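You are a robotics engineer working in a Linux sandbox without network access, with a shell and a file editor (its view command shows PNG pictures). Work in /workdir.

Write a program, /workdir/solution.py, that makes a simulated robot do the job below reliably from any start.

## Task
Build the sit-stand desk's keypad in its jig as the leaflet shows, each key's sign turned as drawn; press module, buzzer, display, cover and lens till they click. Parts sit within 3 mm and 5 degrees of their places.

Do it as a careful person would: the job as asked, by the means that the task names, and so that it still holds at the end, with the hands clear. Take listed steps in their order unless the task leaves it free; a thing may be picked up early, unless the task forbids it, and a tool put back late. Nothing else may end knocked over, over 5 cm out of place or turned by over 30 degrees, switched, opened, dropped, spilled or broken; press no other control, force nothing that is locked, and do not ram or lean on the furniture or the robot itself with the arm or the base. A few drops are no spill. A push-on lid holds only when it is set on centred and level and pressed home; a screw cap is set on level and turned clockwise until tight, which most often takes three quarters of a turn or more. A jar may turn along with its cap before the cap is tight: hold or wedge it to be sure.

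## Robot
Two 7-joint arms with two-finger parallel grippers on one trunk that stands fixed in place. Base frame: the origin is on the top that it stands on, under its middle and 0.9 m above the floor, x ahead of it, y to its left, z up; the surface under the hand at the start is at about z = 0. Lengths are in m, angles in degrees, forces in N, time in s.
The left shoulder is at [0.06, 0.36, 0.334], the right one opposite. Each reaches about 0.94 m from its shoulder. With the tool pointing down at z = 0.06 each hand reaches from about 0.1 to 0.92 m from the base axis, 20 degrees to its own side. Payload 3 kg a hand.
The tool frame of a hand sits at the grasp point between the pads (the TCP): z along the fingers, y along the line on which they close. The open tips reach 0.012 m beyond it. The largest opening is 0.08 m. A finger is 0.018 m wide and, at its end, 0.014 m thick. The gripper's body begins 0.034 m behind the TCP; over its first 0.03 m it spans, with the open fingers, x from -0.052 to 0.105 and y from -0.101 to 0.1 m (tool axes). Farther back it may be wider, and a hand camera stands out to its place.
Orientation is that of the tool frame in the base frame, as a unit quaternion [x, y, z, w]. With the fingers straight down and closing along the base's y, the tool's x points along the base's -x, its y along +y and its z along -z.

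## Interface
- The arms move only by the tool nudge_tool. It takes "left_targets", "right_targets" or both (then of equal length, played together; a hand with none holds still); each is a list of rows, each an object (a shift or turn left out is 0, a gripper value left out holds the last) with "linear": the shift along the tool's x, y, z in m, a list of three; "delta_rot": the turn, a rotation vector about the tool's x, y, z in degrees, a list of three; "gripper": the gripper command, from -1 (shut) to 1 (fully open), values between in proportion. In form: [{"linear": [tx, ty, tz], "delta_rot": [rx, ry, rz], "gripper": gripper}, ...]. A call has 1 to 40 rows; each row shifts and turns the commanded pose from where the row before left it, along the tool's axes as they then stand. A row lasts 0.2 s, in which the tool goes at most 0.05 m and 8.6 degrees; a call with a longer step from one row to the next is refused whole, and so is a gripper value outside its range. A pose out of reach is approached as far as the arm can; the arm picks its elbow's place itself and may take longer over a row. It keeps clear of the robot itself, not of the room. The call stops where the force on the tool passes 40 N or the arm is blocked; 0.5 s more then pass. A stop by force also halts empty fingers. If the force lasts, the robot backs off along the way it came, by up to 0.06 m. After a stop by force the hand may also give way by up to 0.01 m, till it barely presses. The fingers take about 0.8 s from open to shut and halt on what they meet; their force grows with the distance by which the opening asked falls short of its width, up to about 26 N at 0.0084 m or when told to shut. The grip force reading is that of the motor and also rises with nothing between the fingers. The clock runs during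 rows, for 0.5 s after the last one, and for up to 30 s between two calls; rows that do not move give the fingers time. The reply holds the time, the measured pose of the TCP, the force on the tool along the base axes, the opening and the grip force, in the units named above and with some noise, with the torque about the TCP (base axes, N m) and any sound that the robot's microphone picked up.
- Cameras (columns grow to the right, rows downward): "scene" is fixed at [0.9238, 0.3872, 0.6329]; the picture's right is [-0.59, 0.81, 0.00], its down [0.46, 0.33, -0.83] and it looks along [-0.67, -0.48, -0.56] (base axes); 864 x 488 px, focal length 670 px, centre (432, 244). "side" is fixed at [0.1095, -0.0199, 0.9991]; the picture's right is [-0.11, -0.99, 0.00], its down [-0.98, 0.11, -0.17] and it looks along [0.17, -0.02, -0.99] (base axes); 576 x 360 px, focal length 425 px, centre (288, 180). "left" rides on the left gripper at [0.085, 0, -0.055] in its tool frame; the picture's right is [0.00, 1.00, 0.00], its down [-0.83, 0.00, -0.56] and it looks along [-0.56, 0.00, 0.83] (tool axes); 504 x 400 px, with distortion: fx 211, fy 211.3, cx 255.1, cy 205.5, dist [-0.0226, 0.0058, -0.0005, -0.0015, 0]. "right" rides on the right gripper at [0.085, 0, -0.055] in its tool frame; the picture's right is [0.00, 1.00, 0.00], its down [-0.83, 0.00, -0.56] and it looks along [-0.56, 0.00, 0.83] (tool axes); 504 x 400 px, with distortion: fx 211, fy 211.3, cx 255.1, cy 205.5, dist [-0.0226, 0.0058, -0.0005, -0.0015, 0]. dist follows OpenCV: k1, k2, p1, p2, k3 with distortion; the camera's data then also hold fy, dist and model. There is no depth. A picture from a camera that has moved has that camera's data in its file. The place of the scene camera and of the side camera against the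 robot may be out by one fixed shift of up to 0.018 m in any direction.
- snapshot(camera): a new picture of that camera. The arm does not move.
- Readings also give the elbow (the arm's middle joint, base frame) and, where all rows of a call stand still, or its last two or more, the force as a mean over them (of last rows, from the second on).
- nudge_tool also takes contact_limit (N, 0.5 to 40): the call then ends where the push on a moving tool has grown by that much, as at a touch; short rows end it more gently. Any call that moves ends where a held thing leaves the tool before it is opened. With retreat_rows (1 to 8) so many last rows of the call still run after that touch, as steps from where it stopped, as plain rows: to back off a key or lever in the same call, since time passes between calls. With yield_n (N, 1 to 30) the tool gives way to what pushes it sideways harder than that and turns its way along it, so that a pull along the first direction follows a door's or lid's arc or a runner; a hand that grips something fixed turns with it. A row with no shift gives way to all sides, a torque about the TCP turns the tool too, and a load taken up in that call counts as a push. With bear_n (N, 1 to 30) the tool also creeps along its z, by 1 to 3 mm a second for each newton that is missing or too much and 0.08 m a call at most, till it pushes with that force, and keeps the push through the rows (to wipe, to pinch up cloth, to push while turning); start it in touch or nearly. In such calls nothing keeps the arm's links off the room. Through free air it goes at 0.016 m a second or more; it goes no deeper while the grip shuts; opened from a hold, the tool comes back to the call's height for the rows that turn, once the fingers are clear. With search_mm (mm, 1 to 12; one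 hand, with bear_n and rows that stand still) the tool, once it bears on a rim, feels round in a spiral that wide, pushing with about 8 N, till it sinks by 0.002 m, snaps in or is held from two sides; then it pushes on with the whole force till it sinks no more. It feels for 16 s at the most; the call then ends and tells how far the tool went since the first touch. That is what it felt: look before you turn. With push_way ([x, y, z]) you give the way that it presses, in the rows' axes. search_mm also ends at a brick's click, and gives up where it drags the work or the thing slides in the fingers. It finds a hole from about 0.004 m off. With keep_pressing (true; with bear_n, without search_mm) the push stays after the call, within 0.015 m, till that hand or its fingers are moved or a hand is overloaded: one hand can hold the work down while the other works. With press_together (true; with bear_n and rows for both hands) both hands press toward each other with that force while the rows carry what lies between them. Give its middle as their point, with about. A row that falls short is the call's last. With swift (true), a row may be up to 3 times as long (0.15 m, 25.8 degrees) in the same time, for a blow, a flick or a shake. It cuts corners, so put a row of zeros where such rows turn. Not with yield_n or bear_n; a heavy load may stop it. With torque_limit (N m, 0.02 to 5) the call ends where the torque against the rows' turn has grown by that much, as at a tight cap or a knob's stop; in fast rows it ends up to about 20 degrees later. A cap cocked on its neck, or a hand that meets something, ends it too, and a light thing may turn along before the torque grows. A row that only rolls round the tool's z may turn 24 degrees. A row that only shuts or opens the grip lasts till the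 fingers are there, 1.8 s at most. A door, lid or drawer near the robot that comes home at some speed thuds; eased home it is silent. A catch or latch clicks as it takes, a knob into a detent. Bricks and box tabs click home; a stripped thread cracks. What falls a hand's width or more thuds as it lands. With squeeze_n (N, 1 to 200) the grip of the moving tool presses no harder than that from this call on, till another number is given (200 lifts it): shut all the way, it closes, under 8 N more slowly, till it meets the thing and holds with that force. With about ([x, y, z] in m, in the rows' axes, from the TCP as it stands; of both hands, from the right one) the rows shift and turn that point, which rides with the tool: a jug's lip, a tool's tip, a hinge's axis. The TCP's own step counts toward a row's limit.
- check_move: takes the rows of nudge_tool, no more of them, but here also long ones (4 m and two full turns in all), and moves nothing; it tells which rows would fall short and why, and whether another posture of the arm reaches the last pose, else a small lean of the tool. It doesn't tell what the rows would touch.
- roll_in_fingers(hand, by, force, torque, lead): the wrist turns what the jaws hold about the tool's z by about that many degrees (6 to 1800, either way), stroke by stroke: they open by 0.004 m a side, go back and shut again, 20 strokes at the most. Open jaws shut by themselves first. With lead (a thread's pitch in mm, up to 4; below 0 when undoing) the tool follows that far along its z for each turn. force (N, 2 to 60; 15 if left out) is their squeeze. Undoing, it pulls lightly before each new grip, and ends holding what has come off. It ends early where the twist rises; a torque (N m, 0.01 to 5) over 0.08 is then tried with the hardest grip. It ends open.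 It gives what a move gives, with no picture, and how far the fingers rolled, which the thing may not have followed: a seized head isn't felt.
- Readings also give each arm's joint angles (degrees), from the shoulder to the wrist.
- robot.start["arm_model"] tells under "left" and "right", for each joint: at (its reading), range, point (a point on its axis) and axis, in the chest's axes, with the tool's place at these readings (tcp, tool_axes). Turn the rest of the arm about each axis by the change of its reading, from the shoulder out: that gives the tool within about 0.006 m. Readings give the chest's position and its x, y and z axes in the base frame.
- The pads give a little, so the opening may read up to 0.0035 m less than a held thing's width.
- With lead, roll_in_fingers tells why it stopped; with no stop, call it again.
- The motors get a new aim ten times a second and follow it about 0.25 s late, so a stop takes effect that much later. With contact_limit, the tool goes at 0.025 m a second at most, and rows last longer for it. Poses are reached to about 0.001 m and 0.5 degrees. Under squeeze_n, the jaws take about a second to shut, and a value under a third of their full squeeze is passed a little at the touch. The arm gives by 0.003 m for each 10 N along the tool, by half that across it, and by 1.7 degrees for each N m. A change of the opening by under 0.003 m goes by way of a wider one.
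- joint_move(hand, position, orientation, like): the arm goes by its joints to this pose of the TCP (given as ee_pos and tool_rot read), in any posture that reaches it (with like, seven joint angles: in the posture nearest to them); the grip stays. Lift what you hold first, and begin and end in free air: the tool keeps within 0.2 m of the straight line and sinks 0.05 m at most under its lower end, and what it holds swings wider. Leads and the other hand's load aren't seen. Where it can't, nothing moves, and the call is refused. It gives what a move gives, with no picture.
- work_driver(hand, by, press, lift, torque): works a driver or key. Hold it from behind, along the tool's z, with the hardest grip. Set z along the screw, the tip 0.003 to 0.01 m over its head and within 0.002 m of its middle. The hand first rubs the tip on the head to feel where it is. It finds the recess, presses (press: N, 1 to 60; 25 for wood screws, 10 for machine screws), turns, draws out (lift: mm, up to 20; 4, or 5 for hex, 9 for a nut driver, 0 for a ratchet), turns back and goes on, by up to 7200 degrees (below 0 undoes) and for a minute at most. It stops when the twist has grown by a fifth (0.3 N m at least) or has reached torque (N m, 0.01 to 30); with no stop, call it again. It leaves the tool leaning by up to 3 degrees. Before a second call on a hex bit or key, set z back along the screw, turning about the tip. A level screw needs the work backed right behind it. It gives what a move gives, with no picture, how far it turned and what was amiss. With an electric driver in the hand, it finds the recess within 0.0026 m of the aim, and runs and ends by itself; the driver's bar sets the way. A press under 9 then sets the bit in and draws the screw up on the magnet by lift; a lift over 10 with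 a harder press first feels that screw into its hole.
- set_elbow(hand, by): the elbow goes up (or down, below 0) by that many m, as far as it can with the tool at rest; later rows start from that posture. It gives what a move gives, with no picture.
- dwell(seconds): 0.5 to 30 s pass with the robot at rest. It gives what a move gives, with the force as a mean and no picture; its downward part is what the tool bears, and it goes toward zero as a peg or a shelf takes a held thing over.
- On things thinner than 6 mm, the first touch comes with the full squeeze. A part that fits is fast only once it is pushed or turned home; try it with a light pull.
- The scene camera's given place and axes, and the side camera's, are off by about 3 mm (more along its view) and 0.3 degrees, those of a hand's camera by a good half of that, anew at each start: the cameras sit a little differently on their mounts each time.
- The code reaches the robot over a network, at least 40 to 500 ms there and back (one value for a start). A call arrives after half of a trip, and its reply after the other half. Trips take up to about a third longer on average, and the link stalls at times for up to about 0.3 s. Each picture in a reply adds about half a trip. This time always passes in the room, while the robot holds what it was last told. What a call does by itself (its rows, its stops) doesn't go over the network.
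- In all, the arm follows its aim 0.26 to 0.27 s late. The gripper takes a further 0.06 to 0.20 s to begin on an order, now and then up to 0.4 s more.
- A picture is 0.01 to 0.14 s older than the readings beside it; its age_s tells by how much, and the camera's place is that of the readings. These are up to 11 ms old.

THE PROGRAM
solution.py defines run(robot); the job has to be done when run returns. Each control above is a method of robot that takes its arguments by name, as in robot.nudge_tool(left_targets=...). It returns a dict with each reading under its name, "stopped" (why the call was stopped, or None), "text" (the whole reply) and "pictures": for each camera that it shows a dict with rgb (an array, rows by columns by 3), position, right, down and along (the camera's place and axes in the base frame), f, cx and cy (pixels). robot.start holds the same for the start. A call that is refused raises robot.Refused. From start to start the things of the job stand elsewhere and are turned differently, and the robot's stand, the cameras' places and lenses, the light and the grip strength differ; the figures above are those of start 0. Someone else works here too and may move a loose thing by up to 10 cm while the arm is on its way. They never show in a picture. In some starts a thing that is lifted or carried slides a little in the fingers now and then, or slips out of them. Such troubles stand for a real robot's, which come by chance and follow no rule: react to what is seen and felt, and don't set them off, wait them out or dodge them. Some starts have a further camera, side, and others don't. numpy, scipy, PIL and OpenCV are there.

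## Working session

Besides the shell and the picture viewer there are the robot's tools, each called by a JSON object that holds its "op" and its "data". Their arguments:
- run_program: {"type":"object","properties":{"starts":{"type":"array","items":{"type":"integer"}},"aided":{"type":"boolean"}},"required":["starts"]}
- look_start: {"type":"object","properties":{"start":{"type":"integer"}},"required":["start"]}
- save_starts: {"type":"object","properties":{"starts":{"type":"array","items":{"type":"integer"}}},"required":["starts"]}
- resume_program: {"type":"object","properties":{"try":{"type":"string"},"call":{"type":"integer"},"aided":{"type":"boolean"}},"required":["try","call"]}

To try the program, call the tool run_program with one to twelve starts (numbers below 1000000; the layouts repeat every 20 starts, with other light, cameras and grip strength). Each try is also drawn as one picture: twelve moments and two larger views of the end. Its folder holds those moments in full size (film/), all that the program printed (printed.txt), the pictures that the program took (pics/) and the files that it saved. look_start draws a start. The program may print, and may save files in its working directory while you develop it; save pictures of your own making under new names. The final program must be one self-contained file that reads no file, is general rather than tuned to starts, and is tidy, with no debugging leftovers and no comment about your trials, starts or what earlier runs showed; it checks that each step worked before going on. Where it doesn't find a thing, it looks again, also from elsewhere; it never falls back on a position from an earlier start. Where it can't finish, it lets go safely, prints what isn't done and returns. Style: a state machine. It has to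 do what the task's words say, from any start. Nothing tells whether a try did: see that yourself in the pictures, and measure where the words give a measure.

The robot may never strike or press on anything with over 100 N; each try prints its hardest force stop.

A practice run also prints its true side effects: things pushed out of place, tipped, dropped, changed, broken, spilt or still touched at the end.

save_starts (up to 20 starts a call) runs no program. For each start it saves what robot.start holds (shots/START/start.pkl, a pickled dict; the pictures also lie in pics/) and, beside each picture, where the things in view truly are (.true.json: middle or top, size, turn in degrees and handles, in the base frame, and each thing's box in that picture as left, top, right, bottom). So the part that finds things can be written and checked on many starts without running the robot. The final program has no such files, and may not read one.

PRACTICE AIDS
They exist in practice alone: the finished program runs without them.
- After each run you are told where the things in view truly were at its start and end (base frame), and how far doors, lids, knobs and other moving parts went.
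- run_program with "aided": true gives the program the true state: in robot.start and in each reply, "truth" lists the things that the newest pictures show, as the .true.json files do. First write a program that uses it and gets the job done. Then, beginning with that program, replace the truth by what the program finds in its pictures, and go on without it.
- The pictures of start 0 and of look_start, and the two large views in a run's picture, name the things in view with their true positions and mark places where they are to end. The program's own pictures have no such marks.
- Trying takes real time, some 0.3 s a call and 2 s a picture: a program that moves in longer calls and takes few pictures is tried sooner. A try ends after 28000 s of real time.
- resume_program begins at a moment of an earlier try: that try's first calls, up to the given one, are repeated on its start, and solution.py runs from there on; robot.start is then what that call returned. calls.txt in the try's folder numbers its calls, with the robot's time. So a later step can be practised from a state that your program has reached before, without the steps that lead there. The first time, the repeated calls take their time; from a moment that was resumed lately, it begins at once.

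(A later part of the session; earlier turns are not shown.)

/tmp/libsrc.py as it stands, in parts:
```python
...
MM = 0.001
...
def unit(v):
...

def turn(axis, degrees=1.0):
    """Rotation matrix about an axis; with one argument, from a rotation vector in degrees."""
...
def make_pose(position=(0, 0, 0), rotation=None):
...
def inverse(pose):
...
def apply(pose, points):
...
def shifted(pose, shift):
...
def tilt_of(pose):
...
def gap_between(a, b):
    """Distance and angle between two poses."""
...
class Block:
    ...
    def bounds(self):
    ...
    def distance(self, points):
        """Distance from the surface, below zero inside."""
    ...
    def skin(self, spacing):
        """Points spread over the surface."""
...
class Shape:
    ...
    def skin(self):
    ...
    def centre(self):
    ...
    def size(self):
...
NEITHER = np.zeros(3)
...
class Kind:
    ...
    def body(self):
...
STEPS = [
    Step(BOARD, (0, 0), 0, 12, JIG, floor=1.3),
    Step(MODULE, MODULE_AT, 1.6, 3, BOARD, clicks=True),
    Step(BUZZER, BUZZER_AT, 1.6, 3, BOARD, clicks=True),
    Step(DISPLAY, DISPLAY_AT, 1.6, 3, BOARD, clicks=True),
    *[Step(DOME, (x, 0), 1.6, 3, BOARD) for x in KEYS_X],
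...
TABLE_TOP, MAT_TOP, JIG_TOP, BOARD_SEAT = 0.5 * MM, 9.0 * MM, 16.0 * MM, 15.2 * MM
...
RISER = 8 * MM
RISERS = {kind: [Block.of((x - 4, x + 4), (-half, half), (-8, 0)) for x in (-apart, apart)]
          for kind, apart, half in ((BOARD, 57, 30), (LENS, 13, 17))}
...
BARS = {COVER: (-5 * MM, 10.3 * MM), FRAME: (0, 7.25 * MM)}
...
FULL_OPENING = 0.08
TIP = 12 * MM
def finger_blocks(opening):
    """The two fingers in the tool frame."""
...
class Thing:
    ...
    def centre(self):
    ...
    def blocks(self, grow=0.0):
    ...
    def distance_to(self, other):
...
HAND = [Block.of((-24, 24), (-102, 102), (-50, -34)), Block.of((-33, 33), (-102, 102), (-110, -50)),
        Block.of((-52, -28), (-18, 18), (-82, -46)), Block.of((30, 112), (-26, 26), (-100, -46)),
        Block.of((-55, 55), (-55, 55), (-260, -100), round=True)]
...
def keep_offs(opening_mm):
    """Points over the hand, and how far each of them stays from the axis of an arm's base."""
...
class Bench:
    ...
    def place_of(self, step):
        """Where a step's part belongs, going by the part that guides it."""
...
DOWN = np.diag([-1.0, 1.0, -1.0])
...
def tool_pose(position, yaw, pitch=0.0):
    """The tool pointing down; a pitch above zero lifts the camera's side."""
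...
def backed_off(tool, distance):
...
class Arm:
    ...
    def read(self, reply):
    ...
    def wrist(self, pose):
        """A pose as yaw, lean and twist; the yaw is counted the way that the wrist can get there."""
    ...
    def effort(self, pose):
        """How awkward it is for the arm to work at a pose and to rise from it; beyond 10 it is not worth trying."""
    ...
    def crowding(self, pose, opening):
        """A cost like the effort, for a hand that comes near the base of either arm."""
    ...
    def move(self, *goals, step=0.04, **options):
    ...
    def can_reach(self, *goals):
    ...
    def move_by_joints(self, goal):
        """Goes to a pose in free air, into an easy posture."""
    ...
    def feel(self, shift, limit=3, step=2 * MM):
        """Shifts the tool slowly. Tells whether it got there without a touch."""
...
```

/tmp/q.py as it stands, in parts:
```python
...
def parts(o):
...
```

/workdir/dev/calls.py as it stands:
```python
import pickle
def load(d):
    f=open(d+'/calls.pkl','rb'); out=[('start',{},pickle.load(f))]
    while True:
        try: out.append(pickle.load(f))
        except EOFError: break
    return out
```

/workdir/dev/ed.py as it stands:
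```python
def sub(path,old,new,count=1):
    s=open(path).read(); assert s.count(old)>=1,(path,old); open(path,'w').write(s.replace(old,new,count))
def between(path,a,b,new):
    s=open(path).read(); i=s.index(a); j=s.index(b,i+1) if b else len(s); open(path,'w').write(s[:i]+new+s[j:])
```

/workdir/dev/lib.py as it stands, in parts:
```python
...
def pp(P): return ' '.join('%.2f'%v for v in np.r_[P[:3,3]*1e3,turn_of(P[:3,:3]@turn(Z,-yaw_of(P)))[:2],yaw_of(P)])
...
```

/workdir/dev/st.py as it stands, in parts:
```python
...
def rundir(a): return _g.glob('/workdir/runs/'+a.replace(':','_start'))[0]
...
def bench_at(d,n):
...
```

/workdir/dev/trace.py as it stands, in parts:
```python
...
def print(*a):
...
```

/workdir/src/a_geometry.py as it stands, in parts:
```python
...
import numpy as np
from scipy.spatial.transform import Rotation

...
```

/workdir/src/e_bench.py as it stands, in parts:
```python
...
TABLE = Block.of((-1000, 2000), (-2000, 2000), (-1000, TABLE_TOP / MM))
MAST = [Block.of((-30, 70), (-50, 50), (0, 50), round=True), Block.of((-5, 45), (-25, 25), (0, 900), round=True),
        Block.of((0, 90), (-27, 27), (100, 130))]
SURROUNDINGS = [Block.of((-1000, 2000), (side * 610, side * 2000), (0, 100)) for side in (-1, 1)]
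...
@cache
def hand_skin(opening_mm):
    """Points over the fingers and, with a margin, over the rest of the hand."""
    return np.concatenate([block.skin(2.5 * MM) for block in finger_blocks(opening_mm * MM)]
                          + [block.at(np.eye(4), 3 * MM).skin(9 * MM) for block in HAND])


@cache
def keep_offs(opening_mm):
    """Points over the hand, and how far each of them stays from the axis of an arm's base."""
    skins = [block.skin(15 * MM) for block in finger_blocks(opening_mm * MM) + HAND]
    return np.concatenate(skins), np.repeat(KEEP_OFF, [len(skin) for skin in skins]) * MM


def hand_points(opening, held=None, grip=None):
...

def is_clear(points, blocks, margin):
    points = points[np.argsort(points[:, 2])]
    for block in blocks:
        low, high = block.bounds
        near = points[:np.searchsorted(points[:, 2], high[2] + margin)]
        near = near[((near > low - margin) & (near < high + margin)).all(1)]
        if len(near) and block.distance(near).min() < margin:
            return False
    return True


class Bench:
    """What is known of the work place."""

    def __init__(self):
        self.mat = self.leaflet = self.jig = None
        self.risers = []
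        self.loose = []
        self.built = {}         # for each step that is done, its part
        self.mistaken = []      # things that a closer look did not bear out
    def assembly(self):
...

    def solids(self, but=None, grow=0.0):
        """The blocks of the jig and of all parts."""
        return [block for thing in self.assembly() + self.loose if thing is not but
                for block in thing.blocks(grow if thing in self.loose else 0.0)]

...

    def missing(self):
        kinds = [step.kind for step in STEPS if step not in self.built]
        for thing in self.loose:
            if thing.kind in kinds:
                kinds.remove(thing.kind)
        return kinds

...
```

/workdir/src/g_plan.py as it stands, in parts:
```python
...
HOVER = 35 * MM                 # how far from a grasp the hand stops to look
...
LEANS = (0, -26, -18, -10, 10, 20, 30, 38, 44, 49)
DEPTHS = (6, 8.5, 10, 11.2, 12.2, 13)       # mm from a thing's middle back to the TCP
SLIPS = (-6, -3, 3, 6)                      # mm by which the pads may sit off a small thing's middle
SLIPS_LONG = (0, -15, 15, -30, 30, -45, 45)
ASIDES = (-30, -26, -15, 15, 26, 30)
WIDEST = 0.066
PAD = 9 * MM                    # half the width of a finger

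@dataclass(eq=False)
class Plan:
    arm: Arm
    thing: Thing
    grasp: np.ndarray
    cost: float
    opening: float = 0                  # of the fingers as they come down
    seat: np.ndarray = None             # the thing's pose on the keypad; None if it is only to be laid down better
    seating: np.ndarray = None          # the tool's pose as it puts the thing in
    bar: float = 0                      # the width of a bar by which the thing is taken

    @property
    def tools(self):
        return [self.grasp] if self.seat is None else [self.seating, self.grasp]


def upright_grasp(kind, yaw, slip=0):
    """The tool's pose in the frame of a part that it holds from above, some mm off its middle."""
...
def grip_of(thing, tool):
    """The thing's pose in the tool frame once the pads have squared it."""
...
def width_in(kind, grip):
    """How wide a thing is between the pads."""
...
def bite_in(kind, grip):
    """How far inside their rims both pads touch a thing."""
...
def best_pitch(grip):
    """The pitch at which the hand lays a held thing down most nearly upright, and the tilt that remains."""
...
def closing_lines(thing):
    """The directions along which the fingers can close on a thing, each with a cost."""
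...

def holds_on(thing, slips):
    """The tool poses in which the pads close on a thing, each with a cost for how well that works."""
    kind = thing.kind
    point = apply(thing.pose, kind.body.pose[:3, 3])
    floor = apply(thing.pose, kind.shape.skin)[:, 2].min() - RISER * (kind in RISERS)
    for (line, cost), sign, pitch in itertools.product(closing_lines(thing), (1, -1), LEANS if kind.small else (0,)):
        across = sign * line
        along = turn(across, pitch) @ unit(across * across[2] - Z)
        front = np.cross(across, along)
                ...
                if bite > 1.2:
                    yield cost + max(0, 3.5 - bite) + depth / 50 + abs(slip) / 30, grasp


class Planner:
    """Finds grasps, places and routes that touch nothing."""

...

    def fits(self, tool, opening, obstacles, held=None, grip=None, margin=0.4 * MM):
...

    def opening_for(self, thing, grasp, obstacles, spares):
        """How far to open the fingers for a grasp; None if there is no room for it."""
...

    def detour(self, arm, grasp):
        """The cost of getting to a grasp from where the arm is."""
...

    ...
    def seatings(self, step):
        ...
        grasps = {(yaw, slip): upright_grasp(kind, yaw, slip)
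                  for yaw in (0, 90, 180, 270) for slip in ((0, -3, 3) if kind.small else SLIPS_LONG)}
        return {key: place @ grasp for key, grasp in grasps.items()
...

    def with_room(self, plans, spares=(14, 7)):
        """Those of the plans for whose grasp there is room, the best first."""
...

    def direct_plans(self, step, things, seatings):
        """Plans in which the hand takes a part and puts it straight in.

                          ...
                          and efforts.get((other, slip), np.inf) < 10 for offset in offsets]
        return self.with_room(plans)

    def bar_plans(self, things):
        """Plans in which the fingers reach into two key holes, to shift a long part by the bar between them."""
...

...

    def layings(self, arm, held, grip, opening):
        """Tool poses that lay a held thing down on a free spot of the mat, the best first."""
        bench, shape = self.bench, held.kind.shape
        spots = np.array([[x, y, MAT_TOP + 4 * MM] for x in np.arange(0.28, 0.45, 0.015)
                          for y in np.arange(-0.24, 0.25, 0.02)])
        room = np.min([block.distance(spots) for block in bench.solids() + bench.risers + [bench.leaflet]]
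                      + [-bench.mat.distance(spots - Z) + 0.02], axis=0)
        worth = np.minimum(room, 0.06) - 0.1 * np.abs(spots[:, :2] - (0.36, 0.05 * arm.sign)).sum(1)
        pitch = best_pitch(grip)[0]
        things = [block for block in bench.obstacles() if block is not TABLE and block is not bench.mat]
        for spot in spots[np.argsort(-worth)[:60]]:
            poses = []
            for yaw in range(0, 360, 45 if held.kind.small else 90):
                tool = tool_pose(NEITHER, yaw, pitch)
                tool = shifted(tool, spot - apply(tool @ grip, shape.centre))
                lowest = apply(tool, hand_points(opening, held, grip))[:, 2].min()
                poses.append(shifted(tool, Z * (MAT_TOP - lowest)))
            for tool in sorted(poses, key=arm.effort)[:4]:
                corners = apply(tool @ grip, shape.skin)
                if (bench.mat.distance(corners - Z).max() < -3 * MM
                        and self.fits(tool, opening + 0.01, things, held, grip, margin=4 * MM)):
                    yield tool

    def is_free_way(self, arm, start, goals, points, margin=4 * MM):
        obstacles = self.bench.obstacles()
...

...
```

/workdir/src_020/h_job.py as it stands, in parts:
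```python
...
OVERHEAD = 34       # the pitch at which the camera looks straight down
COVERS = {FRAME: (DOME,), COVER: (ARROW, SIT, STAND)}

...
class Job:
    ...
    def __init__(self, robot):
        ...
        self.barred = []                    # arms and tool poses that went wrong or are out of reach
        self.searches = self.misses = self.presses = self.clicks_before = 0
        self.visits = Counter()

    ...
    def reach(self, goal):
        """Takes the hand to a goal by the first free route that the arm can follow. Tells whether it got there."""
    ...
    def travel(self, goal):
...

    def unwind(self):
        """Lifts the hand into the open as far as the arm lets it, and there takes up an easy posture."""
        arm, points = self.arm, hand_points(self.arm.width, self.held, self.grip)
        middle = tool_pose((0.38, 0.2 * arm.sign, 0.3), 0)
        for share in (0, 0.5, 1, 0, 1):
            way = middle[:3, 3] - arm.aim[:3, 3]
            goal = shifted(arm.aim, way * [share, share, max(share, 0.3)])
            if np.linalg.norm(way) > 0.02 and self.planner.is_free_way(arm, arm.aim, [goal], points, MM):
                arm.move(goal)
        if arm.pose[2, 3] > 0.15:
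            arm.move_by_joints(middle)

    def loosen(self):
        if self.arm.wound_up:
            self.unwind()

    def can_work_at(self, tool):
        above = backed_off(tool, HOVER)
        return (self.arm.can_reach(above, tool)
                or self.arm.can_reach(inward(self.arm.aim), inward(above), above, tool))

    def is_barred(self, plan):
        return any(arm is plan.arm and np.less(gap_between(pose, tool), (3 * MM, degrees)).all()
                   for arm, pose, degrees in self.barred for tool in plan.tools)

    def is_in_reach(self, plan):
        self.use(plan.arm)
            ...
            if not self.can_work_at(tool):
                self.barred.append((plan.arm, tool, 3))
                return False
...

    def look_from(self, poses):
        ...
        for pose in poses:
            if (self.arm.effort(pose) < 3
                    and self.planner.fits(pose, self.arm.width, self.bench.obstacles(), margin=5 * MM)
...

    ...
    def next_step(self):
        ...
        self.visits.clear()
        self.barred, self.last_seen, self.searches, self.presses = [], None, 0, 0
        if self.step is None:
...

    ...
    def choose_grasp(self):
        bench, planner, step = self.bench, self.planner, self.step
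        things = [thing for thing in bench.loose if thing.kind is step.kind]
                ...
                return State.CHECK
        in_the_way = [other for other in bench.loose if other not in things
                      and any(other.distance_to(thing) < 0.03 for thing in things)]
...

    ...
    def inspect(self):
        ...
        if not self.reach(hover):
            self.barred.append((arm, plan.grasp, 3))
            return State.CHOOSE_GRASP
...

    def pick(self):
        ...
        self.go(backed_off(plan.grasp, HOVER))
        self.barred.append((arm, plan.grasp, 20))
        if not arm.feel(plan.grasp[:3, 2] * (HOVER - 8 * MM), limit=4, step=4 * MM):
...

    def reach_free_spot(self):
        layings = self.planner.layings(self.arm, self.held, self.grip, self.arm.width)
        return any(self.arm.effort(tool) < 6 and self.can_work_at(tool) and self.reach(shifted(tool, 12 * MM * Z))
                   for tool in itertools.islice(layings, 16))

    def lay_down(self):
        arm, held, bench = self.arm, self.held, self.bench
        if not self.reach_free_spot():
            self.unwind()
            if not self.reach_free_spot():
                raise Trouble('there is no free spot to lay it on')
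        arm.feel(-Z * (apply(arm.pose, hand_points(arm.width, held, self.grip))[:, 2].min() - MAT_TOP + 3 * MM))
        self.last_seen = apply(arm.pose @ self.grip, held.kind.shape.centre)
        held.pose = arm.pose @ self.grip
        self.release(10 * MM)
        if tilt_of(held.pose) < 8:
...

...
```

```bash
cd /workdir && cat > /tmp/e2.py <<'E'
exec(open('/workdir/dev/ed.py').read())
p='/workdir/src/g_plan.py'
sub(p,'''    cost: float
    opening: float = 0 ''','''    cost: float
    risk: float = 0                     # the share of the cost that comes of a poor hold or a strained arm
    opening: float = 0 ''')
sub(p,'''"""The tool poses in which the pads close on a thing, each with a cost for how well that works."""''','''"""The tool poses in which the pads close on a thing, each with its cost and its risk."""''')
sub(p,'''                    yield cost + max(0, 3.5 - bite) + depth / 50 + abs(slip) / 30, grasp''','''                    yield grasp, cost + depth / 50 + abs(slip) / 30, 1.5 * max(0, 3.5 - bite)''')
between(p,'    def opening_for(','    def detour','''    def opening_for(self, plan, obstacles):
        """How far to open the fingers for a plan's grasp; None if there is no room for it."""
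        thing, grasp = plan.thing, plan.grasp
        width = plan.bar or width_in(thing.kind, inverse(grasp) @ thing.pose)
        own = [] if plan.bar else thing.blocks()
        for opening in width + plan.spares:
            if (opening <= FULL_OPENING and self.fits(grasp, opening, obstacles + own)
                    and self.fits(backed_off(grasp, HOVER), opening, obstacles)
                    and all(self.fits(grasp, less, obstacles) for less in np.linspace(plan.closed, width, 3))):
                return opening
        return None

''')
between(p,'    def with_room(','    def direct_plans','''    def with_room(self, plans):
        """Those of the plans that have room for their grasp and for their thing, the best first."""
        obstacles = cache(self.bench.obstacles)
        for plan in sorted(plans, key=lambda plan: plan.cost):
            plan.opening = self.opening_for(plan, obstacles(plan.thing))
            if plan.opening:
                yield plan

    def in_the_way(self, plans):
        """The fewest loose things that have to go before there is room for one of the plans."""
        fixed = self.bench.fixed()
        hopeful = (plan for plan in sorted(plans, key=lambda plan: plan.cost) if self.opening_for(plan, fixed))
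        crowds = [[other for other in self.bench.loose
                   if other is not plan.thing and not self.opening_for(plan, other.blocks(MM))]
                  for plan in itertools.islice(hopeful, 30)]
        return min(filter(None, crowds), key=lambda crowd: sum(other.kind.shape.size[0] for other in crowd), default=[])

    def plans(self, step, things):
        """Series of plans that bring a step on, from the plainest to the riskiest."""
        seatings = self.seatings(step)
        direct = self.direct_plans(step, things, seatings)
        yield self.with_room(direct)
        if not seatings:
            place = Thing(step.kind, self.bench.place_of(step))
            things = [thing for thing in self.bench.loose if thing.distance_to(place) < 0.03]
        shifts = cache(self.shifting_plans)

        def shifting(things, fine):
            return [plan for thing in things for plan in shifts(thing, fine) if plan.risk < risk]

        for risk in (3, 10):
            if step.kind.small or risk > 3:
                yield self.with_room(shifting(things, False))
                yield self.with_room(shifting(things, True))
            others = self.in_the_way(direct + shifting(things, False) + shifting(things, True))
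            yield self.with_room(shifting(others, False))
            yield self.with_room(shifting(others, True))

''')
E
echo
```

```text
(no output)
```

```bash
cd /workdir && cat > /tmp/e2.py <<'E'
exec(open('/workdir/dev/ed.py').read())
p='/workdir/src/g_plan.py'
between(p,'@dataclass(eq=False)\nclass Plan','    @property','''@dataclass(eq=False)
class Plan:
    arm: Arm
    thing: Thing
    grasp: np.ndarray
    cost: float
    risk: float = 0                     # the share of the cost that comes of a poor hold or a strained arm
    spares: tuple = (14, 7)             # mm by which the fingers may open wider than the thing
    opening: float = 0                  # of the fingers as they come down
    seat: np.ndarray = None             # the thing's pose on the keypad; None if it is only to be laid down better
    seating: np.ndarray = None          # the tool's pose as it puts the thing in
    bar: float = 0                      # the width of a bar by which the thing is taken

''')
sub(p,'''"""The tool poses in which the pads close on a thing, each with a cost for how well that works."""''','''"""The tool poses in which the pads close on a thing, each with its cost and its risk."""''')
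sub(p,'''                    yield cost + max(0, 3.5 - bite) + depth / 50 + abs(slip) / 30, grasp''','''                    yield grasp, cost + depth / 50 + abs(slip) / 30, 1.5 * max(0, 3.5 - bite)''')
between(p,'    def opening_for(','    def detour','''    def opening_for(self, plan, obstacles):
        """How far to open the fingers for a plan's grasp; None if there is no room for it."""
        thing, grasp = plan.thing, plan.grasp
        width = plan.bar or width_in(thing.kind, inverse(grasp) @ thing.pose)
        own = [] if plan.bar else thing.blocks()
        for opening in width + np.array(plan.spares) * MM:
            if (opening <= FULL_OPENING and self.fits(grasp, opening, obstacles + own)
                    and self.fits(backed_off(grasp, HOVER), opening, obstacles)):
                closed = plan.bar or width_in(thing.kind, grip_of(thing, grasp))
                if all(self.fits(grasp, less, obstacles) for less in np.linspace(closed, width, 3)):
                    return opening
        return None

''')
between(p,'    def with_room(','    def direct_plans','''    def plans(self, step, things):
        """Series of plans that bring a step on, from the plainest to the riskiest."""
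        seatings = self.seatings(step)
        direct = self.direct_plans(step, things, seatings)
        yield self.with_room(direct)
        if not seatings:
            place = Thing(step.kind, self.bench.place_of(step))
            things = [thing for thing in self.bench.loose if thing.distance_to(place) < 0.03]
        shifts = cache(self.shifting_plans)

        def shifting(things, fine):
            return [plan for thing in things for plan in shifts(thing, fine) if plan.risk < risk]

        for risk in (3, 10):
            if step.kind.small or not seatings or risk > 3:
                yield self.with_room(shifting(things, False))
                yield self.with_room(shifting(things, True))
            others = self.in_the_way(direct + shifting(things, False) + shifting(things, True))
            yield self.with_room(shifting(others, False))
            yield self.with_room(shifting(others, True))

    def with_room(self, plans):
        """Those of the plans for whose grasp there is room, the best first."""
        obstacles = cache(self.bench.obstacles)
        for plan in sorted(plans, key=lambda plan: plan.cost):
            plan.opening = self.opening_for(plan, obstacles(plan.thing))
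            if plan.opening:
                yield plan

    def in_the_way(self, plans):
        """The fewest and smallest loose things that have to go before there is room for one of the plans."""
        fixed = self.bench.fixtures()
        hopeful = (plan for plan in sorted(plans, key=lambda plan: plan.cost) if self.opening_for(plan, fixed))
        crowds = [[other for other in self.bench.loose
                   if other is not plan.thing and not self.opening_for(plan, other.blocks(MM))]
                  for plan in itertools.islice(hopeful, 30)]
        return min(filter(None, crowds), key=lambda crowd: sum(other.kind.shape.size[0] for other in crowd), default=[])

''')
sub(p,'''        return self.with_room(plans)

    def bar_plans''','''        return plans

    def bar_plans''')
between(p,'    def bar_plans','    def layings(','''    def bar_plans(self, thing):
        """Plans in which the fingers reach into two key holes, to shift a long part by the bar between them."""
        if thing.kind not in BARS or tilt_of(thing.pose) > 15:
            return []
        at, width = BARS[thing.kind]
        grasps = [thing.pose @ make_pose(at * X) @ upright_grasp(thing.kind, yaw) for yaw in (90, 270)]
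        return [Plan(arm, thing, grasp, arm.effort(grasp) + self.detour(arm, grasp), arm.effort(grasp),
                     spares=(11,), bar=width) for arm in self.arms for grasp in grasps]

    def shifting_plans(self, thing, fine):
        """Plans in which the hand takes a thing any way it can, to lay it down free and more upright.

        In the fine ones it holds the thing near the pads' rim, opens less, or is set aside of it
        so that one finger sweeps it to the middle as the fingers close.
        """
        if not thing.kind.small:
            slips, asides = SLIPS_LONG if fine else (), (0, -7, 7)
        else:
            slips, asides = (SLIPS, ASIDES) if fine else ((0,), (0,))
        plans = [] if fine else self.bar_plans(thing)
        for (hold, cost, risk), aside, arm in itertools.product(holds_on(thing, slips), asides, self.arms):
            grasp = hold @ make_pose(aside * MM * Y)
            strain = arm.strain(grasp, thing.kind.shape.size[1] + (2 * abs(aside) + 10) * MM)
            if strain < 10:
                plans.append(Plan(arm, thing, grasp, cost + risk + strain + abs(aside) / 15 + self.detour(arm, grasp),
                                  risk + strain, (14, 7, 4) if fine else (14, 7)))
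        return plans

''')
sub(p,'SLIPS = (-6, -3, 3, 6)  ','SLIPS = (0, -3, 3, -6, 6)')
sub(p,'ASIDES = (-30, -26, -15, 15, 26, 30)','ASIDES = (0, -15, 15, -27, 27)')
between(p,'    def layings(','    def is_free_way','''    def layings(self, arm, held, grip, opening):
        """Tool poses that lay a held thing down on a free spot of the mat, the best first."""
        bench, shape = self.bench, held.kind.shape
        spots = np.array([[x, y, MAT_TOP + 4 * MM] for x in np.arange(0.22, 0.47, 0.015)
                          for y in np.arange(-0.36, 0.37, 0.02)])
        room = np.min([block.distance(spots) for block in bench.solids() + bench.risers + [bench.leaflet]]
                      + [-bench.mat.distance(spots - Z) + 0.01], axis=0)
        worth = np.minimum(room, 0.06) - 0.1 * np.abs(spots[:, :2] - (0.36, 0.05 * arm.sign)).sum(1)
        spots = [spots[i] for i in np.argsort(-worth) if room[i] > shape.size[1] / 2 + 0.012]
        things = [block for block in bench.obstacles() if block is not TABLE and block is not bench.mat]
        points = hand_points(opening + 0.01, held, grip)
        for pitch in best_pitch(grip)[0] * np.array([1, 0.8, 0.5]):
            turned = [tool_pose(NEITHER, yaw, pitch) for yaw in range(0, 360, 30 if held.kind.small else 90)]
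            turned = [shifted(tool, -np.r_[apply(tool @ grip, shape.centre)[:2], apply(tool, points)[:, 2].min()])
                      for tool in turned]
            for spot in spots:
                tools = [shifted(tool, spot - 4 * MM * Z) for tool in turned]
                tools = [tool for tool in tools if arm.effort(tool) < 2.5
                         and bench.mat.distance(apply(tool @ grip, shape.skin) - Z).max() < -3 * MM
                         and is_clear(apply(tool, points), things, 3 * MM)]
                yield from sorted(tools, key=arm.effort)[:2]

''')
e='/workdir/src/e_bench.py'
between(e,'    def solids(','    def missing','''    def solids(self, but=None):
        """The blocks of the jig and of all parts."""
        return [block for thing in self.assembly() + self.loose if thing is not but for block in thing.blocks()]

    def fixtures(self):
        """The blocks of all that is not to be moved."""
        standing = [block.at(np.eye(4), 3 * MM) for block in [*MAST, *SURROUNDINGS, self.leaflet] if block]
        built = [block for thing in self.assembly() for block in thing.blocks()]
        return [block for block in [TABLE, self.mat] if block] + self.risers + standing + built

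    def obstacles(self, but=None):
        return self.fixtures() + [block for thing in self.loose if thing is not but for block in thing.blocks(MM)]

''')
h='/workdir/src/h_job.py'
between(h,'    def unwind(','    def loosen','''    def unwind(self):
        """Works the hand up and out into the open as far as the arm lets it, and there takes up an easy posture."""
        arm, points = self.arm, hand_points(self.arm.width, self.held, self.grip)
        middle = tool_pose((0.38, 0.15 * arm.sign, 0.3), 0)
        onward = [lambda pose: shifted(pose, 0.05 * Z), arm.roomy, inward,
                  lambda pose: make_pose(middle[:3, 3], pose[:3, :3])]
        for further in onward * 2:
            goal = further(arm.aim)
            if (gap_between(arm.aim, middle)[0] > 0.05 and gap_between(arm.aim, goal)[0] > 5 * MM
                    and self.planner.is_free_way(arm, arm.aim, [goal, goal], points, MM)):
                arm.move(goal)
        if arm.pose[2, 3] > 0.15:
            arm.move_by_joints(middle)

''')
between(h,'    def can_work_at(','    def is_in_reach','''    def can_work_at(self, tool):
        arm, above = self.arm, backed_off(tool, HOVER)
        return any(arm.can_reach(by_way(arm.aim), by_way(above), above, tool) for by_way in (arm.roomy, inward))

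    def is_barred(self, plan):
        return (plan.seat is None and plan.thing in self.unmovable
                or any(arm is plan.arm and np.less(gap_between(pose, tool), near).all()
                       for arm, pose, near in self.barred for tool in plan.tools))

''')
sub(h,'self.barred.append((plan.arm, tool, 3))','self.barred.append((plan.arm, tool, SAME_POSE))')
sub(h,'self.barred.append((arm, plan.grasp, 3))','self.barred.append((arm, plan.grasp, SAME_POSE))')
sub(h,'self.barred.append((arm, plan.grasp, 20))','self.barred.append((arm, plan.grasp, LIKE_POSE))')
sub(h,'COVERS = {','SAME_POSE, LIKE_POSE = (2 * MM, 3), (4 * MM, 20)        # in distance and degrees\nCOVERS = {')
sub(h,'''        self.searches = self.misses''','''        self.unmovable = []                 # things for which there was no other spot
        self.searches = self.misses''')
sub(h,'self.barred, self.last_seen, self.searches, self.presses = [], None, 0, 0','self.barred, self.unmovable, self.last_seen, self.searches, self.presses = [], [], None, 0, 0')
sub(h,'if (self.arm.effort(pose) < 3','if (self.arm.strain(pose, self.arm.width) < 3')
between(h,'        in_the_way = [other','            for plan in itertools','''        for plans in self.planner.plans(step, things):
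''')
sub(h,'bench, planner, step = self.bench, self.planner, self.step','bench, step = self.bench, self.step')
between(h,'    def reach_free_spot(','        self.last_seen = apply(arm.pose @ self.grip','''    def reach_free_spot(self):
        layings = self.planner.layings(self.arm, self.held, self.grip, self.arm.width)
        return any(self.can_work_at(tool) and self.reach(shifted(tool, 12 * MM * Z))
                   for tool in itertools.islice(layings, 12))

    def lay_down(self):
        arm, held, bench = self.arm, self.held, self.bench
        if not self.reach_free_spot():
            self.unwind()
            if not self.reach_free_spot():
                print(f'{held.kind.name}: there is no free spot for it, so it goes back')
                self.unmovable.append(held)
                self.travel(shifted(held.pose @ inverse(self.grip), 12 * MM * Z))
        arm.feel(-Z * (apply(arm.pose, hand_points(arm.width, held, self.grip))[:, 2].min() + 2 * MM))
''')
E
python3 /tmp/e2.py && cat > dev/q2.py <<'E'
# plans offline: python3 dev/q2.py 020:37,172,module[,index]
exec(open('/workdir/dev/st.py').read())
def desc(p):
    g=grip_of(p.thing,p.grasp); a=p.arm
    c=apply(inverse(p.grasp)@p.thing.pose,p.thing.kind.body.pose[:3,3])*1e3
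    yaw,lean,_=a.wrist(p.grasp); pitch=lean@turn(Z,yaw)@Y
    return '%s %s%s %s c%.1f r%.1f e%.1f cr%.1f yaw%.0f p%.0f o%.0f at%s bite%.1f lay%s'%(a.side[0],p.thing.kind.name[:8],np.round(p.thing.centre[:2]*1e3),'direct' if p.seat is not None else 'bar' if p.bar else 'shift',p.cost,p.risk,a.effort(p.grasp),a.crowding(p.grasp,p.opening),yaw,pitch,p.opening*1e3,np.round(c,1),bite_in(p.thing.kind,g)*1e3,np.round(best_pitch(g)))
if __name__=='__main__':
  for arg in sys.argv[1:]:
    a,n,name,*idx=arg.split(','); b,arms=bench_at(rundir(a),int(n)); pl=Planner(b,arms)
    things=[t for t in b.loose if name in t.kind.name]
    if idx: things=[things[int(i)] for i in idx]
    step=next(s for s in STEPS if s.kind is things[0].kind and s not in b.built)
    print(arg,[np.round(t.centre*1e3) for t in things]); t=time.time(); k=0
    for i,P in enumerate(pl.plans(step,things)):
        L=list(itertools.islice(P,2))
        for p in L: print('   ',i,'%.0fs'%(time.time()-t),desc(p))
        if L and L[0].seat is None:
            p=L[0]; t1=time.time(); b.loose.remove(p.thing); g=grip_of(p.thing,p.grasp); T=next(pl.layings(p.arm,p.thing,g,width_in(p.thing.kind,g)),None); b.loose.append(p.thing)
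            print('        laying',T is not None and pp(T@make_pose(rotation=DOWN)),'%.1fs'%(time.time()-t1))
        k+=bool(L)
        if k>=2 or L and i==0: break
    print('    total %.0fs'%(time.time()-t))
E
(python3 dev/q2.py 018:25,160,module 020:22,440,dome 020:36,102,board 020:38,126,board  > /tmp/o1.txt 2>&1 &  python3 dev/q2.py 020:33,156,module 020:33,156,dome,3  018:30,324,buzzer 018:25,160,cover 018:25,160,frame >/tmp/o2.txt 2>&1; wait); cat /tmp/o1.txt /tmp/o2.txt
```

```text
018:25,160,module [array([488., 201.,   5.])]
    4 64s l key dome[487. 233.] shift c5.1 r3.0 e0.1 cr0.0 yaw-15 p30 o23 at[-9.6  0.  13. ] bite1.6 lay[30.  0.]
    4 64s l key dome[487. 233.] shift c6.1 r2.9 e0.1 cr0.0 yaw-15 p30 o53 at[ -9.6 -15.   13. ] bite1.6 lay[30.  0.]
        laying 431.56 20.90 28.73 15.00 -25.98 -150.00 0.0s
    8 114s l key dome[487. 233.] shift c5.1 r3.0 e0.1 cr0.0 yaw-15 p30 o23 at[-9.6  0.  13. ] bite1.6 lay[30.  0.]
    8 114s l key dome[487. 233.] shift c6.1 r2.9 e0.1 cr0.0 yaw-15 p30 o53 at[ -9.6 -15.   13. ] bite1.6 lay[30.  0.]
        laying 431.56 20.90 28.73 15.00 -25.98 -150.00 0.0s
    total 114s
020:22,440,dome [array([450., 311.,   6.])]
    1 1s l key dome[450. 311.] shift c20.3 r0.2 e0.2 cr0.0 yaw15 p-18 o30 at[ 2.2 -0.  10. ] bite5.5 lay[ 50. 106.]
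    1 1s l key dome[450. 311.] shift c20.3 r0.2 e0.2 cr0.0 yaw15 p-18 o30 at[ 2.2 -0.  11.2] bite4.3 lay[ 50. 106.]
        laying 288.87 285.12 23.61 -25.00 43.30 30.00 0.4s
    2 14s l key dome[450. 311.] shift c20.2 r0.1 e0.1 cr0.0 yaw-59 p-26 o20 at[ 3.1 -0.  12.2] bite3.5 lay[ 50. 104.]
    2 14s l key dome[450. 311.] shift c20.2 r0.1 e0.1 cr0.0 yaw-59 p-26 o23 at[ 6.1 -0.  11.2] bite4.0 lay[ 50. 104.]
        laying 327.48 20.00 23.61 -0.00 -50.00 180.00 0.0s
    total 14s
020:36,102,board [array([380., 135.,  18.])]
    0 0s l circuit [380. 135.] direct c1.9 r0.0 e0.0 cr0.0 yaw-90 p-0 o64 at[15.   0.  10.2] bite2.6 lay[0. 0.]
    0 0s r circuit [380. 135.] direct c2.2 r0.0 e0.2 cr0.0 yaw90 p0 o64 at[-15.    0.   10.2] bite2.6 lay[0. 0.]
    total 0s
020:38,126,board [array([430., 184.,  18.])]
    0 0s l circuit [430. 184.] direct c1.9 r0.0 e0.0 cr0.0 yaw-90 p0 o64 at[15.  -0.  10.2] bite2.6 lay[0. 0.]
    0 0s r circuit [430. 184.] direct c2.5 r0.0 e0.5 cr0.0 yaw90 p-0 o64 at[-15.    0.   10.2] bite2.6 lay[0. 0.]
    total 0s
020:33,156,module [array([156., 299.,  14.])]
    total 3s
020:33,156,dome,3 [array([122.,  63.,   5.])]
    1 1s r key dome[122.  63.] shift c20.6 r0.0 e0.0 cr0.0 yaw180 p-18 o30 at[ 2.2  0.  10. ] bite5.6 lay[ 50. 106.]
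    1 1s r key dome[122.  63.] shift c20.6 r0.0 e0.0 cr0.0 yaw180 p-18 o30 at[ 2.2 -0.  11.2] bite4.4 lay[ 50. 106.]
        laying 258.87 -34.88 23.61 -25.00 43.30 30.00 0.2s
    2 11s r key dome[122.  63.] shift c20.6 r0.0 e0.0 cr0.0 yaw180 p-18 o30 at[ 2.2  0.  10. ] bite5.6 lay[ 50. 106.]
    2 11s r key dome[122.  63.] shift c20.6 r0.0 e0.0 cr0.0 yaw180 p-18 o30 at[ 2.2 -0.  11.2] bite4.4 lay[ 50. 106.]
        laying 258.87 -34.88 23.61 -25.00 43.30 30.00 0.2s
    total 11s
018:30,324,buzzer [array([156., 398.,  14.])]
    total 5s
018:25,160,cover [array([ 440., -148.,   16.])]
    0 0s r cover[ 440. -148.] direct c0.8 r0.0 e0.0 cr0.0 yaw80 p-0 o72 at[-0.  -0.  10.1] bite8.7 lay[0. 0.]
    0 0s l cover[ 440. -148.] direct c1.5 r0.0 e0.4 cr0.0 yaw-100 p0 o72 at[ 0.   0.  10.1] bite8.7 lay[0. 0.]
    total 0s
018:25,160,frame [array([342., 106.,  14.])]
    0 0s l key fram[342. 106.] direct c0.9 r0.0 e0.0 cr0.0 yaw-72 p-0 o60 at[ 0.   0.  10.3] bite7.0 lay[0. 0.]
    0 0s r key fram[342. 106.] direct c1.1 r0.0 e0.1 cr0.0 yaw108 p0 o60 at[ 0.  -0.  10.3] bite7.0 lay[0. 0.]
    total 0s
```

```bash
cd /workdir && cat > dev/q4.py <<'E'
exec(open('/workdir/dev/st.py').read())
from scipy.optimize import differential_evolution
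a,n,name=sys.argv[1].split(','); b,arms=bench_at(rundir(a),int(n)); th=[t for t in b.loose if name in t.kind.name][0]
fixed=[bl for bl in b.fixtures() if np.linalg.norm(np.clip(th.centre,*bl.bounds)-th.centre)<0.2]
P=apply(th.pose,th.kind.sides); op=0.08
fing=np.concatenate([bl.skin(4*MM) for bl in finger_blocks(op)]); hand=np.concatenate([bl.at(np.eye(4),1*MM).skin(12*MM) for bl in HAND]); H=np.r_[fing,hand]
pts,least=keep_offs(80)
def pose(v,side):
    yaw,pitch,roll,cx,cz=v
    R=turn(Z,yaw)@turn(Y,pitch)@turn(X,roll)@DOWN
    L=P@R; y=L[:,1]*side; tip=L[y>y.max()-0.1*MM]
    # the contact point that lies deepest in the pad is put at (cx, cz)
    c=tip[(tip[:,0]*np.sign(cx)+tip[:,2]).argmin()]
    return make_pose(R@(c-np.array([cx*MM,side*(op/2-1.5*MM),cz*MM])),R)
def score(v,side,show=False):
    T=pose(v,side); r=np.linalg.norm(apply(T,pts)[:,:2]-(0.06,0.36),axis=1)-least
    W=apply(T,H); W=W[W[:,2]<0.03]
    hit=0
    for bl in fixed:
        if not len(W): break
        d=bl.distance(W)
        if d.min()<0.0004: hit=max(hit,bl.bounds[1][2]+0.0004-W[d<0.0004][:,2].min())
    push=-side*T[:3,1]; out=unit(th.centre[:2]-(0.06,0.36))@unit(push[:2])
    if show: print(side,np.round(v,1),'room %.1f at'%(r.min()*1e3),np.round(pts[r.argmin()]*1e3),'hit %.1f'%(hit*1e3),'out %.2f'%out,'eff',[round(a.effort(T),1) for a in arms])
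    return -r.min()*1e3+3*hit*1e3+50*max(0,-out)
for side in(1,-1):
  for lo,hi in((0,60),(-35,0)):
    az=np.degrees(np.arctan2(th.centre[1]-.36,th.centre[0]-.06))+(180 if lo<0 else 0)
    r=differential_evolution(score,[(az-80,az+80),(lo,hi),(-float(sys.argv[2]),float(sys.argv[2])+.01),(-7.5,7.5),(0,10.5)],args=(side,),maxiter=40,popsize=12,seed=1,polish=False)
    score(r.x,side,True)
E
(python3 dev/q4.py 018:30,324,buzzer 0 > /tmp/o1.txt;python3 dev/q4.py 018:30,324,buzzer 30 >> /tmp/o1.txt) & (python3 dev/q4.py 020:33,156,module 0 > /tmp/o2.txt;  python3 dev/q4.py 020:33,156,module 30 >> /tmp/o2.txt); wait; cat /tmp/o1.txt; echo; cat /tmp/o2.txt
```

```text
1 [24.8 53.8  0.  -1.  10.5] room 0.2 at [112.  26. -46.] hit 0.0 out 0.06 eff [inf, np.float64(0.3)]
1 [186.4 -32.8   0.   -5.5  10.5] room 0.2 at [-9. 54. 12.] hit 0.0 out 0.26 eff [inf, np.float64(11.9)]
-1 [21.3 59.5  0.  -0.  10.5] room 2.0 at [  9. -40.  12.] hit 0.0 out 0.00 eff [inf, np.float64(0.2)]
-1 [216.2 -32.8   0.   -5.5  10.5] room 0.4 at [ -9. -54.  12.] hit 0.0 out 0.26 eff [inf, np.float64(10.7)]
1 [24.7 53.9 -0.  -1.2 10.5] room 0.2 at [ 9. 40. 12.] hit 0.0 out 0.06 eff [inf, np.float64(0.3)]
1 [182.1 -29.7   5.8  -7.2  10.5] room 1.3 at [-9. 54. 12.] hit 0.0 out 0.28 eff [inf, inf]
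-1 [17.5 56.1 -4.6  1.2 10.5] room 2.2 at [  9. -40.  12.] hit 0.1 out -0.00 eff [inf, np.float64(0.2)]
-1 [216.8 -32.4   0.5  -6.7  10.5] room 0.5 at [-52. -18. -46.] hit 0.0 out 0.27 eff [inf, np.float64(11.0)]

1 [-6.2 47.2  0.  -0.1 10.5] room 3.7 at [112.  26. -46.] hit 0.0 out 0.44 eff [np.float64(1.2), np.float64(0.4)]
1 [125.9 -27.7   0.   -5.7  10.5] room 9.4 at [-52.  18. -46.] hit 0.0 out 0.37 eff [np.float64(0.3), inf]
-1 [-34.3  54.4   0.   -4.9  10.5] room 9.8 at [  9. -40.  12.] hit 0.0 out 0.04 eff [np.float64(1.7), np.float64(0.2)]
-1 [170.9 -28.7   0.   -5.2  10.5] room 7.0 at [-52. -18. -46.] hit 0.0 out 0.39 eff [np.float64(0.5), inf]
1 [-6.1 47.2 -0.  -0.  10.4] room 3.7 at [112.  26. -46.] hit 0.0 out 0.44 eff [np.float64(1.2), np.float64(0.4)]
1 [125.9 -27.7  -0.   -5.8  10.5] room 9.4 at [-52.  18. -46.] hit 0.0 out 0.37 eff [np.float64(0.3), inf]
-1 [-33.9  54.3   0.7  -4.8  10.5] room 9.9 at [112. -26. -46.] hit 0.0 out 0.04 eff [np.float64(1.7), np.float64(0.2)]
-1 [171.1 -28.8   0.   -4.9  10.5] room 6.9 at [-52. -18. -46.] hit 0.0 out 0.40 eff [np.float64(0.5), inf]
```

```bash
cd /workdir && python3 -c "import scipy; print(scipy.__version__)" && cat > /tmp/e3.py <<'E'
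exec(open('/workdir/dev/ed.py').read())
p='/workdir/src/g_plan.py'; e='/workdir/src/e_bench.py'
sub('/workdir/src/a_geometry.py','from scipy.spatial','from scipy.optimize import differential_evolution\nfrom scipy.spatial')
between(e,'def is_clear(','class Bench','''def clearance(points, blocks, enough):
    """The least distance between points and blocks, as far as it is less than enough."""
    points = points[np.argsort(points[:, 2])]
    for block in blocks:
        low, high = block.bounds
        near = points[:np.searchsorted(points[:, 2], high[2] + enough)]
        near = near[((near > low - enough) & (near < high + enough)).all(1)]
        if len(near):
            enough = min(enough, block.distance(near).min())
    return enough


def is_clear(points, blocks, margin):
    return clearance(points, blocks, margin) >= margin


''')
sub(e,'block.at(np.eye(4), 3 * MM).skin(9 * MM) for block in HAND','block.at(np.eye(4), 1.5 * MM).skin(9 * MM) for block in HAND')
between(p,'SLIPS = ','WIDEST','''SLIPS = (0, -15, 15, -30, 30, -45, 45)      # mm by which the pads may sit off a long thing's middle
''')
sub(p,'else SLIPS_LONG)','else SLIPS)')
between(p,'def holds_on(','class Planner','''def holds_on(thing):
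    """Plain tool poses in which the pads close on a thing, each with a cost."""
    kind = thing.kind
    point = apply(thing.pose, kind.body.pose[:3, 3])
    floor = apply(thing.pose, kind.shape.skin)[:, 2].min() - RISER * (kind in RISERS)
    for (line, cost), sign, pitch in itertools.product(closing_lines(thing), (1, -1), LEANS if kind.small else (0,)):
        across = sign * line
        along = turn(across, pitch) @ unit(across * across[2] - Z)
        front = np.cross(across, along)
        middle = make_pose(point + 0.8 * PAD * front * front[2], np.c_[front, across, along])
        for slip, depth in itertools.product((0,) if kind.small else SLIPS, DEPTHS):
            grasp = middle @ make_pose(np.array([slip, 0, -depth]) * MM)
            if grasp[2, 3] + TIP * along[2] - PAD * abs(front[2]) > floor - 2 * MM:
                yield grasp, cost + abs(pitch) / 60 + depth / 50 + abs(slip) / 30


def rate_hold(kind, grip):
    """The cost of the tilt with which a held thing comes down, and the risk of too small a bite."""
    laying, tilt = best_pitch(grip)
    bite = bite_in(kind, grip) / MM
    return max(0, tilt - 15) / 5 + abs(laying) / 60, max(0, 3.5 - bite) + 8 * max(0, 1.7 - bite)


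''')
between(p,'        shifts = cache(self.shifting_plans)','    def with_room','''        plain, tight = cache(self.shifting_plans), cache(self.tight_plans)

        def within(risk, make_plans, things, *more):
            return [plan for thing in things for plan in make_plans(thing, *more) if plan.risk < risk]

        for risk in (4, 12):
            if step.kind.small or not seatings or risk > 4:
                yield self.with_room(within(risk, plain, things))
                yield self.with_room(within(risk, tight, things))
            others = self.in_the_way(direct + within(risk, plain, things) + within(risk, tight, things, True))
            yield self.with_room(within(risk, plain, others))
            yield self.with_room(within(risk, tight, others))

''')
between(p,'    def shifting_plans(','    def layings(','''    def shifting_plans(self, thing):
        """Plans in which the hand takes a thing any way it can, to lay it down free and more upright."""
        plans = self.bar_plans(thing)
        for grasp, cost in holds_on(thing):
            tilt, risk = rate_hold(thing.kind, grip_of(thing, grasp))
            for arm in self.arms:
                strain = arm.strain(grasp, thing.kind.shape.size[1] + 14 * MM)
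                plans.append(Plan(arm, thing, grasp, cost + tilt + risk + strain + self.detour(arm, grasp), risk + strain))
        return plans

    def tight_plans(self, thing, alone=False):
        """Shifting plans for a small thing in a tight spot, or for that spot without the other loose things.

        From each side, the grasp with the most room is sought. The pads may hold the thing by their rim, and the
        hand may be set aside of it, so that one finger sweeps it to the middle as the fingers close.
        """
        kind, centre = thing.kind, thing.centre
        obstacles = [block for block in (self.bench.fixtures() if alone else self.bench.obstacles(but=thing))
                     if block.distance(centre[None])[0] < 0.18]

        def plans_at(values):
            yaw, pitch, slip, aside, depth, spare = values
            grasp = tool_pose(centre, yaw, pitch) @ make_pose(np.array([slip, aside, -depth]) * MM)
            grip, loose = grip_of(thing, grasp), inverse(grasp) @ thing.pose
            opening = width_in(kind, loose) + spare * MM
            points = np.r_[hand_points(opening), finger_skin(round(width_in(kind, grip) / MM))]
            room = min(clearance(apply(grasp, points), obstacles, 1.5 * MM), FULL_OPENING + 1.5 * MM - opening) / MM
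            cost, risk = rate_hold(kind, grip)
            risk += (1.5 - room + 20 * max(0, 0.6 - room) + max(0, 8 - spare) / 3 + abs(aside) / 30
                     + (gap_between(grip, loose)[1] / 15) ** 2 + self.arms[0].crowding(grasp, opening))
            efforts = [min(arm.effort(grasp), 30) for arm in self.arms]
            return [Plan(arm, thing, grasp, cost / 3 + risk + effort, risk + effort, (spare,))
                    for arm, effort in zip(self.arms, efforts)]

        plans = []
        for yaw in range(0, 360, 60) if kind.small else ():
            ranges = [(yaw, yaw + 60), (-32, 58), (-14, 10), (-33, 33), (4, 15), (3, 10)]
            best = differential_evolution(lambda values: min(plan.cost for plan in plans_at(values)), ranges,
                                          maxiter=40, popsize=7, tol=0, seed=0, polish=False)
            plans += plans_at(best.x)
        for plan in plans:
            plan.cost += self.detour(plan.arm, plan.grasp)
        return plans

''')
between(e,'@cache\ndef hand_skin','@cache\ndef keep_offs','''@cache
def finger_skin(opening_mm):
    return np.concatenate([block.skin(2.5 * MM) for block in finger_blocks(opening_mm * MM)])


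@cache
def hand_skin(opening_mm):
    """Points over the fingers and, with a margin, over the rest of the hand."""
    return np.concatenate([finger_skin(opening_mm)] + [block.at(np.eye(4), 1.5 * MM).skin(9 * MM) for block in HAND])


''')
E
python3 /tmp/e3.py && (python3 dev/q2.py 018:25,160,module  020:37,160,module > /tmp/o1.txt 2>&1 &  python3 dev/q2.py 020:33,156,module 018:30,324,buzzer >/tmp/o2.txt 2>&1; wait); cat /tmp/o1.txt /tmp/o2.txt
```

```text
1.16.1
018:25,160,module [array([488., 201.,   5.])]
    2 16s l radio mo[488. 201.] shift c0.7 r0.0 e0.0 cr0.0 yaw-30 p-1 o26 at[11.4  0.  11.1] bite3.5 lay[0. 1.]
    2 16s l radio mo[488. 201.] shift c2.0 r0.9 e0.8 cr0.0 yaw-205 p18 o27 at[-10.1  -0.1  10.7] bite3.9 lay[18.  0.]
        laying 424.28 10.10 24.39 0.00 0.00 -120.00 0.0s
    6 31s l radio mo[488. 201.] shift c0.7 r0.0 e0.0 cr0.0 yaw-30 p-1 o26 at[11.4  0.  11.1] bite3.5 lay[0. 1.]
    6 31s l radio mo[488. 201.] shift c2.0 r0.9 e0.8 cr0.0 yaw-205 p18 o27 at[-10.1  -0.1  10.7] bite3.9 lay[18.  0.]
        laying 424.28 10.10 24.39 0.00 0.00 -120.00 0.0s
    total 31s
020:37,160,module [array([485., -25.,   5.])]
    0 0s r radio mo[485. -25.] direct c2.7 r0.0 e0.2 cr0.0 yaw7 p0 o32 at[ 3.   0.  11.3] bite4.9 lay[0. 0.]
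    0 0s r radio mo[485. -25.] direct c2.9 r0.0 e0.2 cr0.0 yaw7 p0 o32 at[ 3.   0.  11.3] bite4.9 lay[0. 0.]
    total 0s
020:33,156,module [array([156., 299.,  14.])]
    2 9s r radio mo[156. 299.] shift c3.8 r2.6 e0.3 cr0.5 yaw117 p-25 o79 at[-5.5 26.7 14.9] bite3.3 lay[-24.   1.]
        laying 285.55 -29.61 24.67 20.78 12.00 120.00 0.0s
    6 17s r radio mo[156. 299.] shift c3.8 r2.6 e0.3 cr0.5 yaw117 p-25 o79 at[-5.5 26.7 14.9] bite3.3 lay[-24.   1.]
    6 17s l radio mo[156. 299.] shift c5.2 r4.2 e0.4 cr2.5 yaw-58 p47 o80 at[ -4.4 -27.1  15.3] bite3.7 lay[48.  1.]
        laying 285.55 -29.61 24.67 20.78 12.00 120.00 0.0s
    total 17s
018:30,324,buzzer [array([156., 398.,  14.])]
    2 8s l buzzer[156. 398.] shift c3.4 r2.5 e0.3 cr1.3 yaw36 p58 o74 at[ -5.2 -26.2  11.8] bite3.5 lay[50.  8.]
        laying 350.07 37.15 26.03 25.00 -43.30 -150.00 0.0s
    6 14s l buzzer[156. 398.] shift c3.4 r2.5 e0.3 cr1.3 yaw36 p58 o74 at[ -5.2 -26.2  11.8] bite3.5 lay[50.  8.]
        laying 350.07 37.15 26.03 25.00 -43.30 -150.00 0.0s
    total 14s
```

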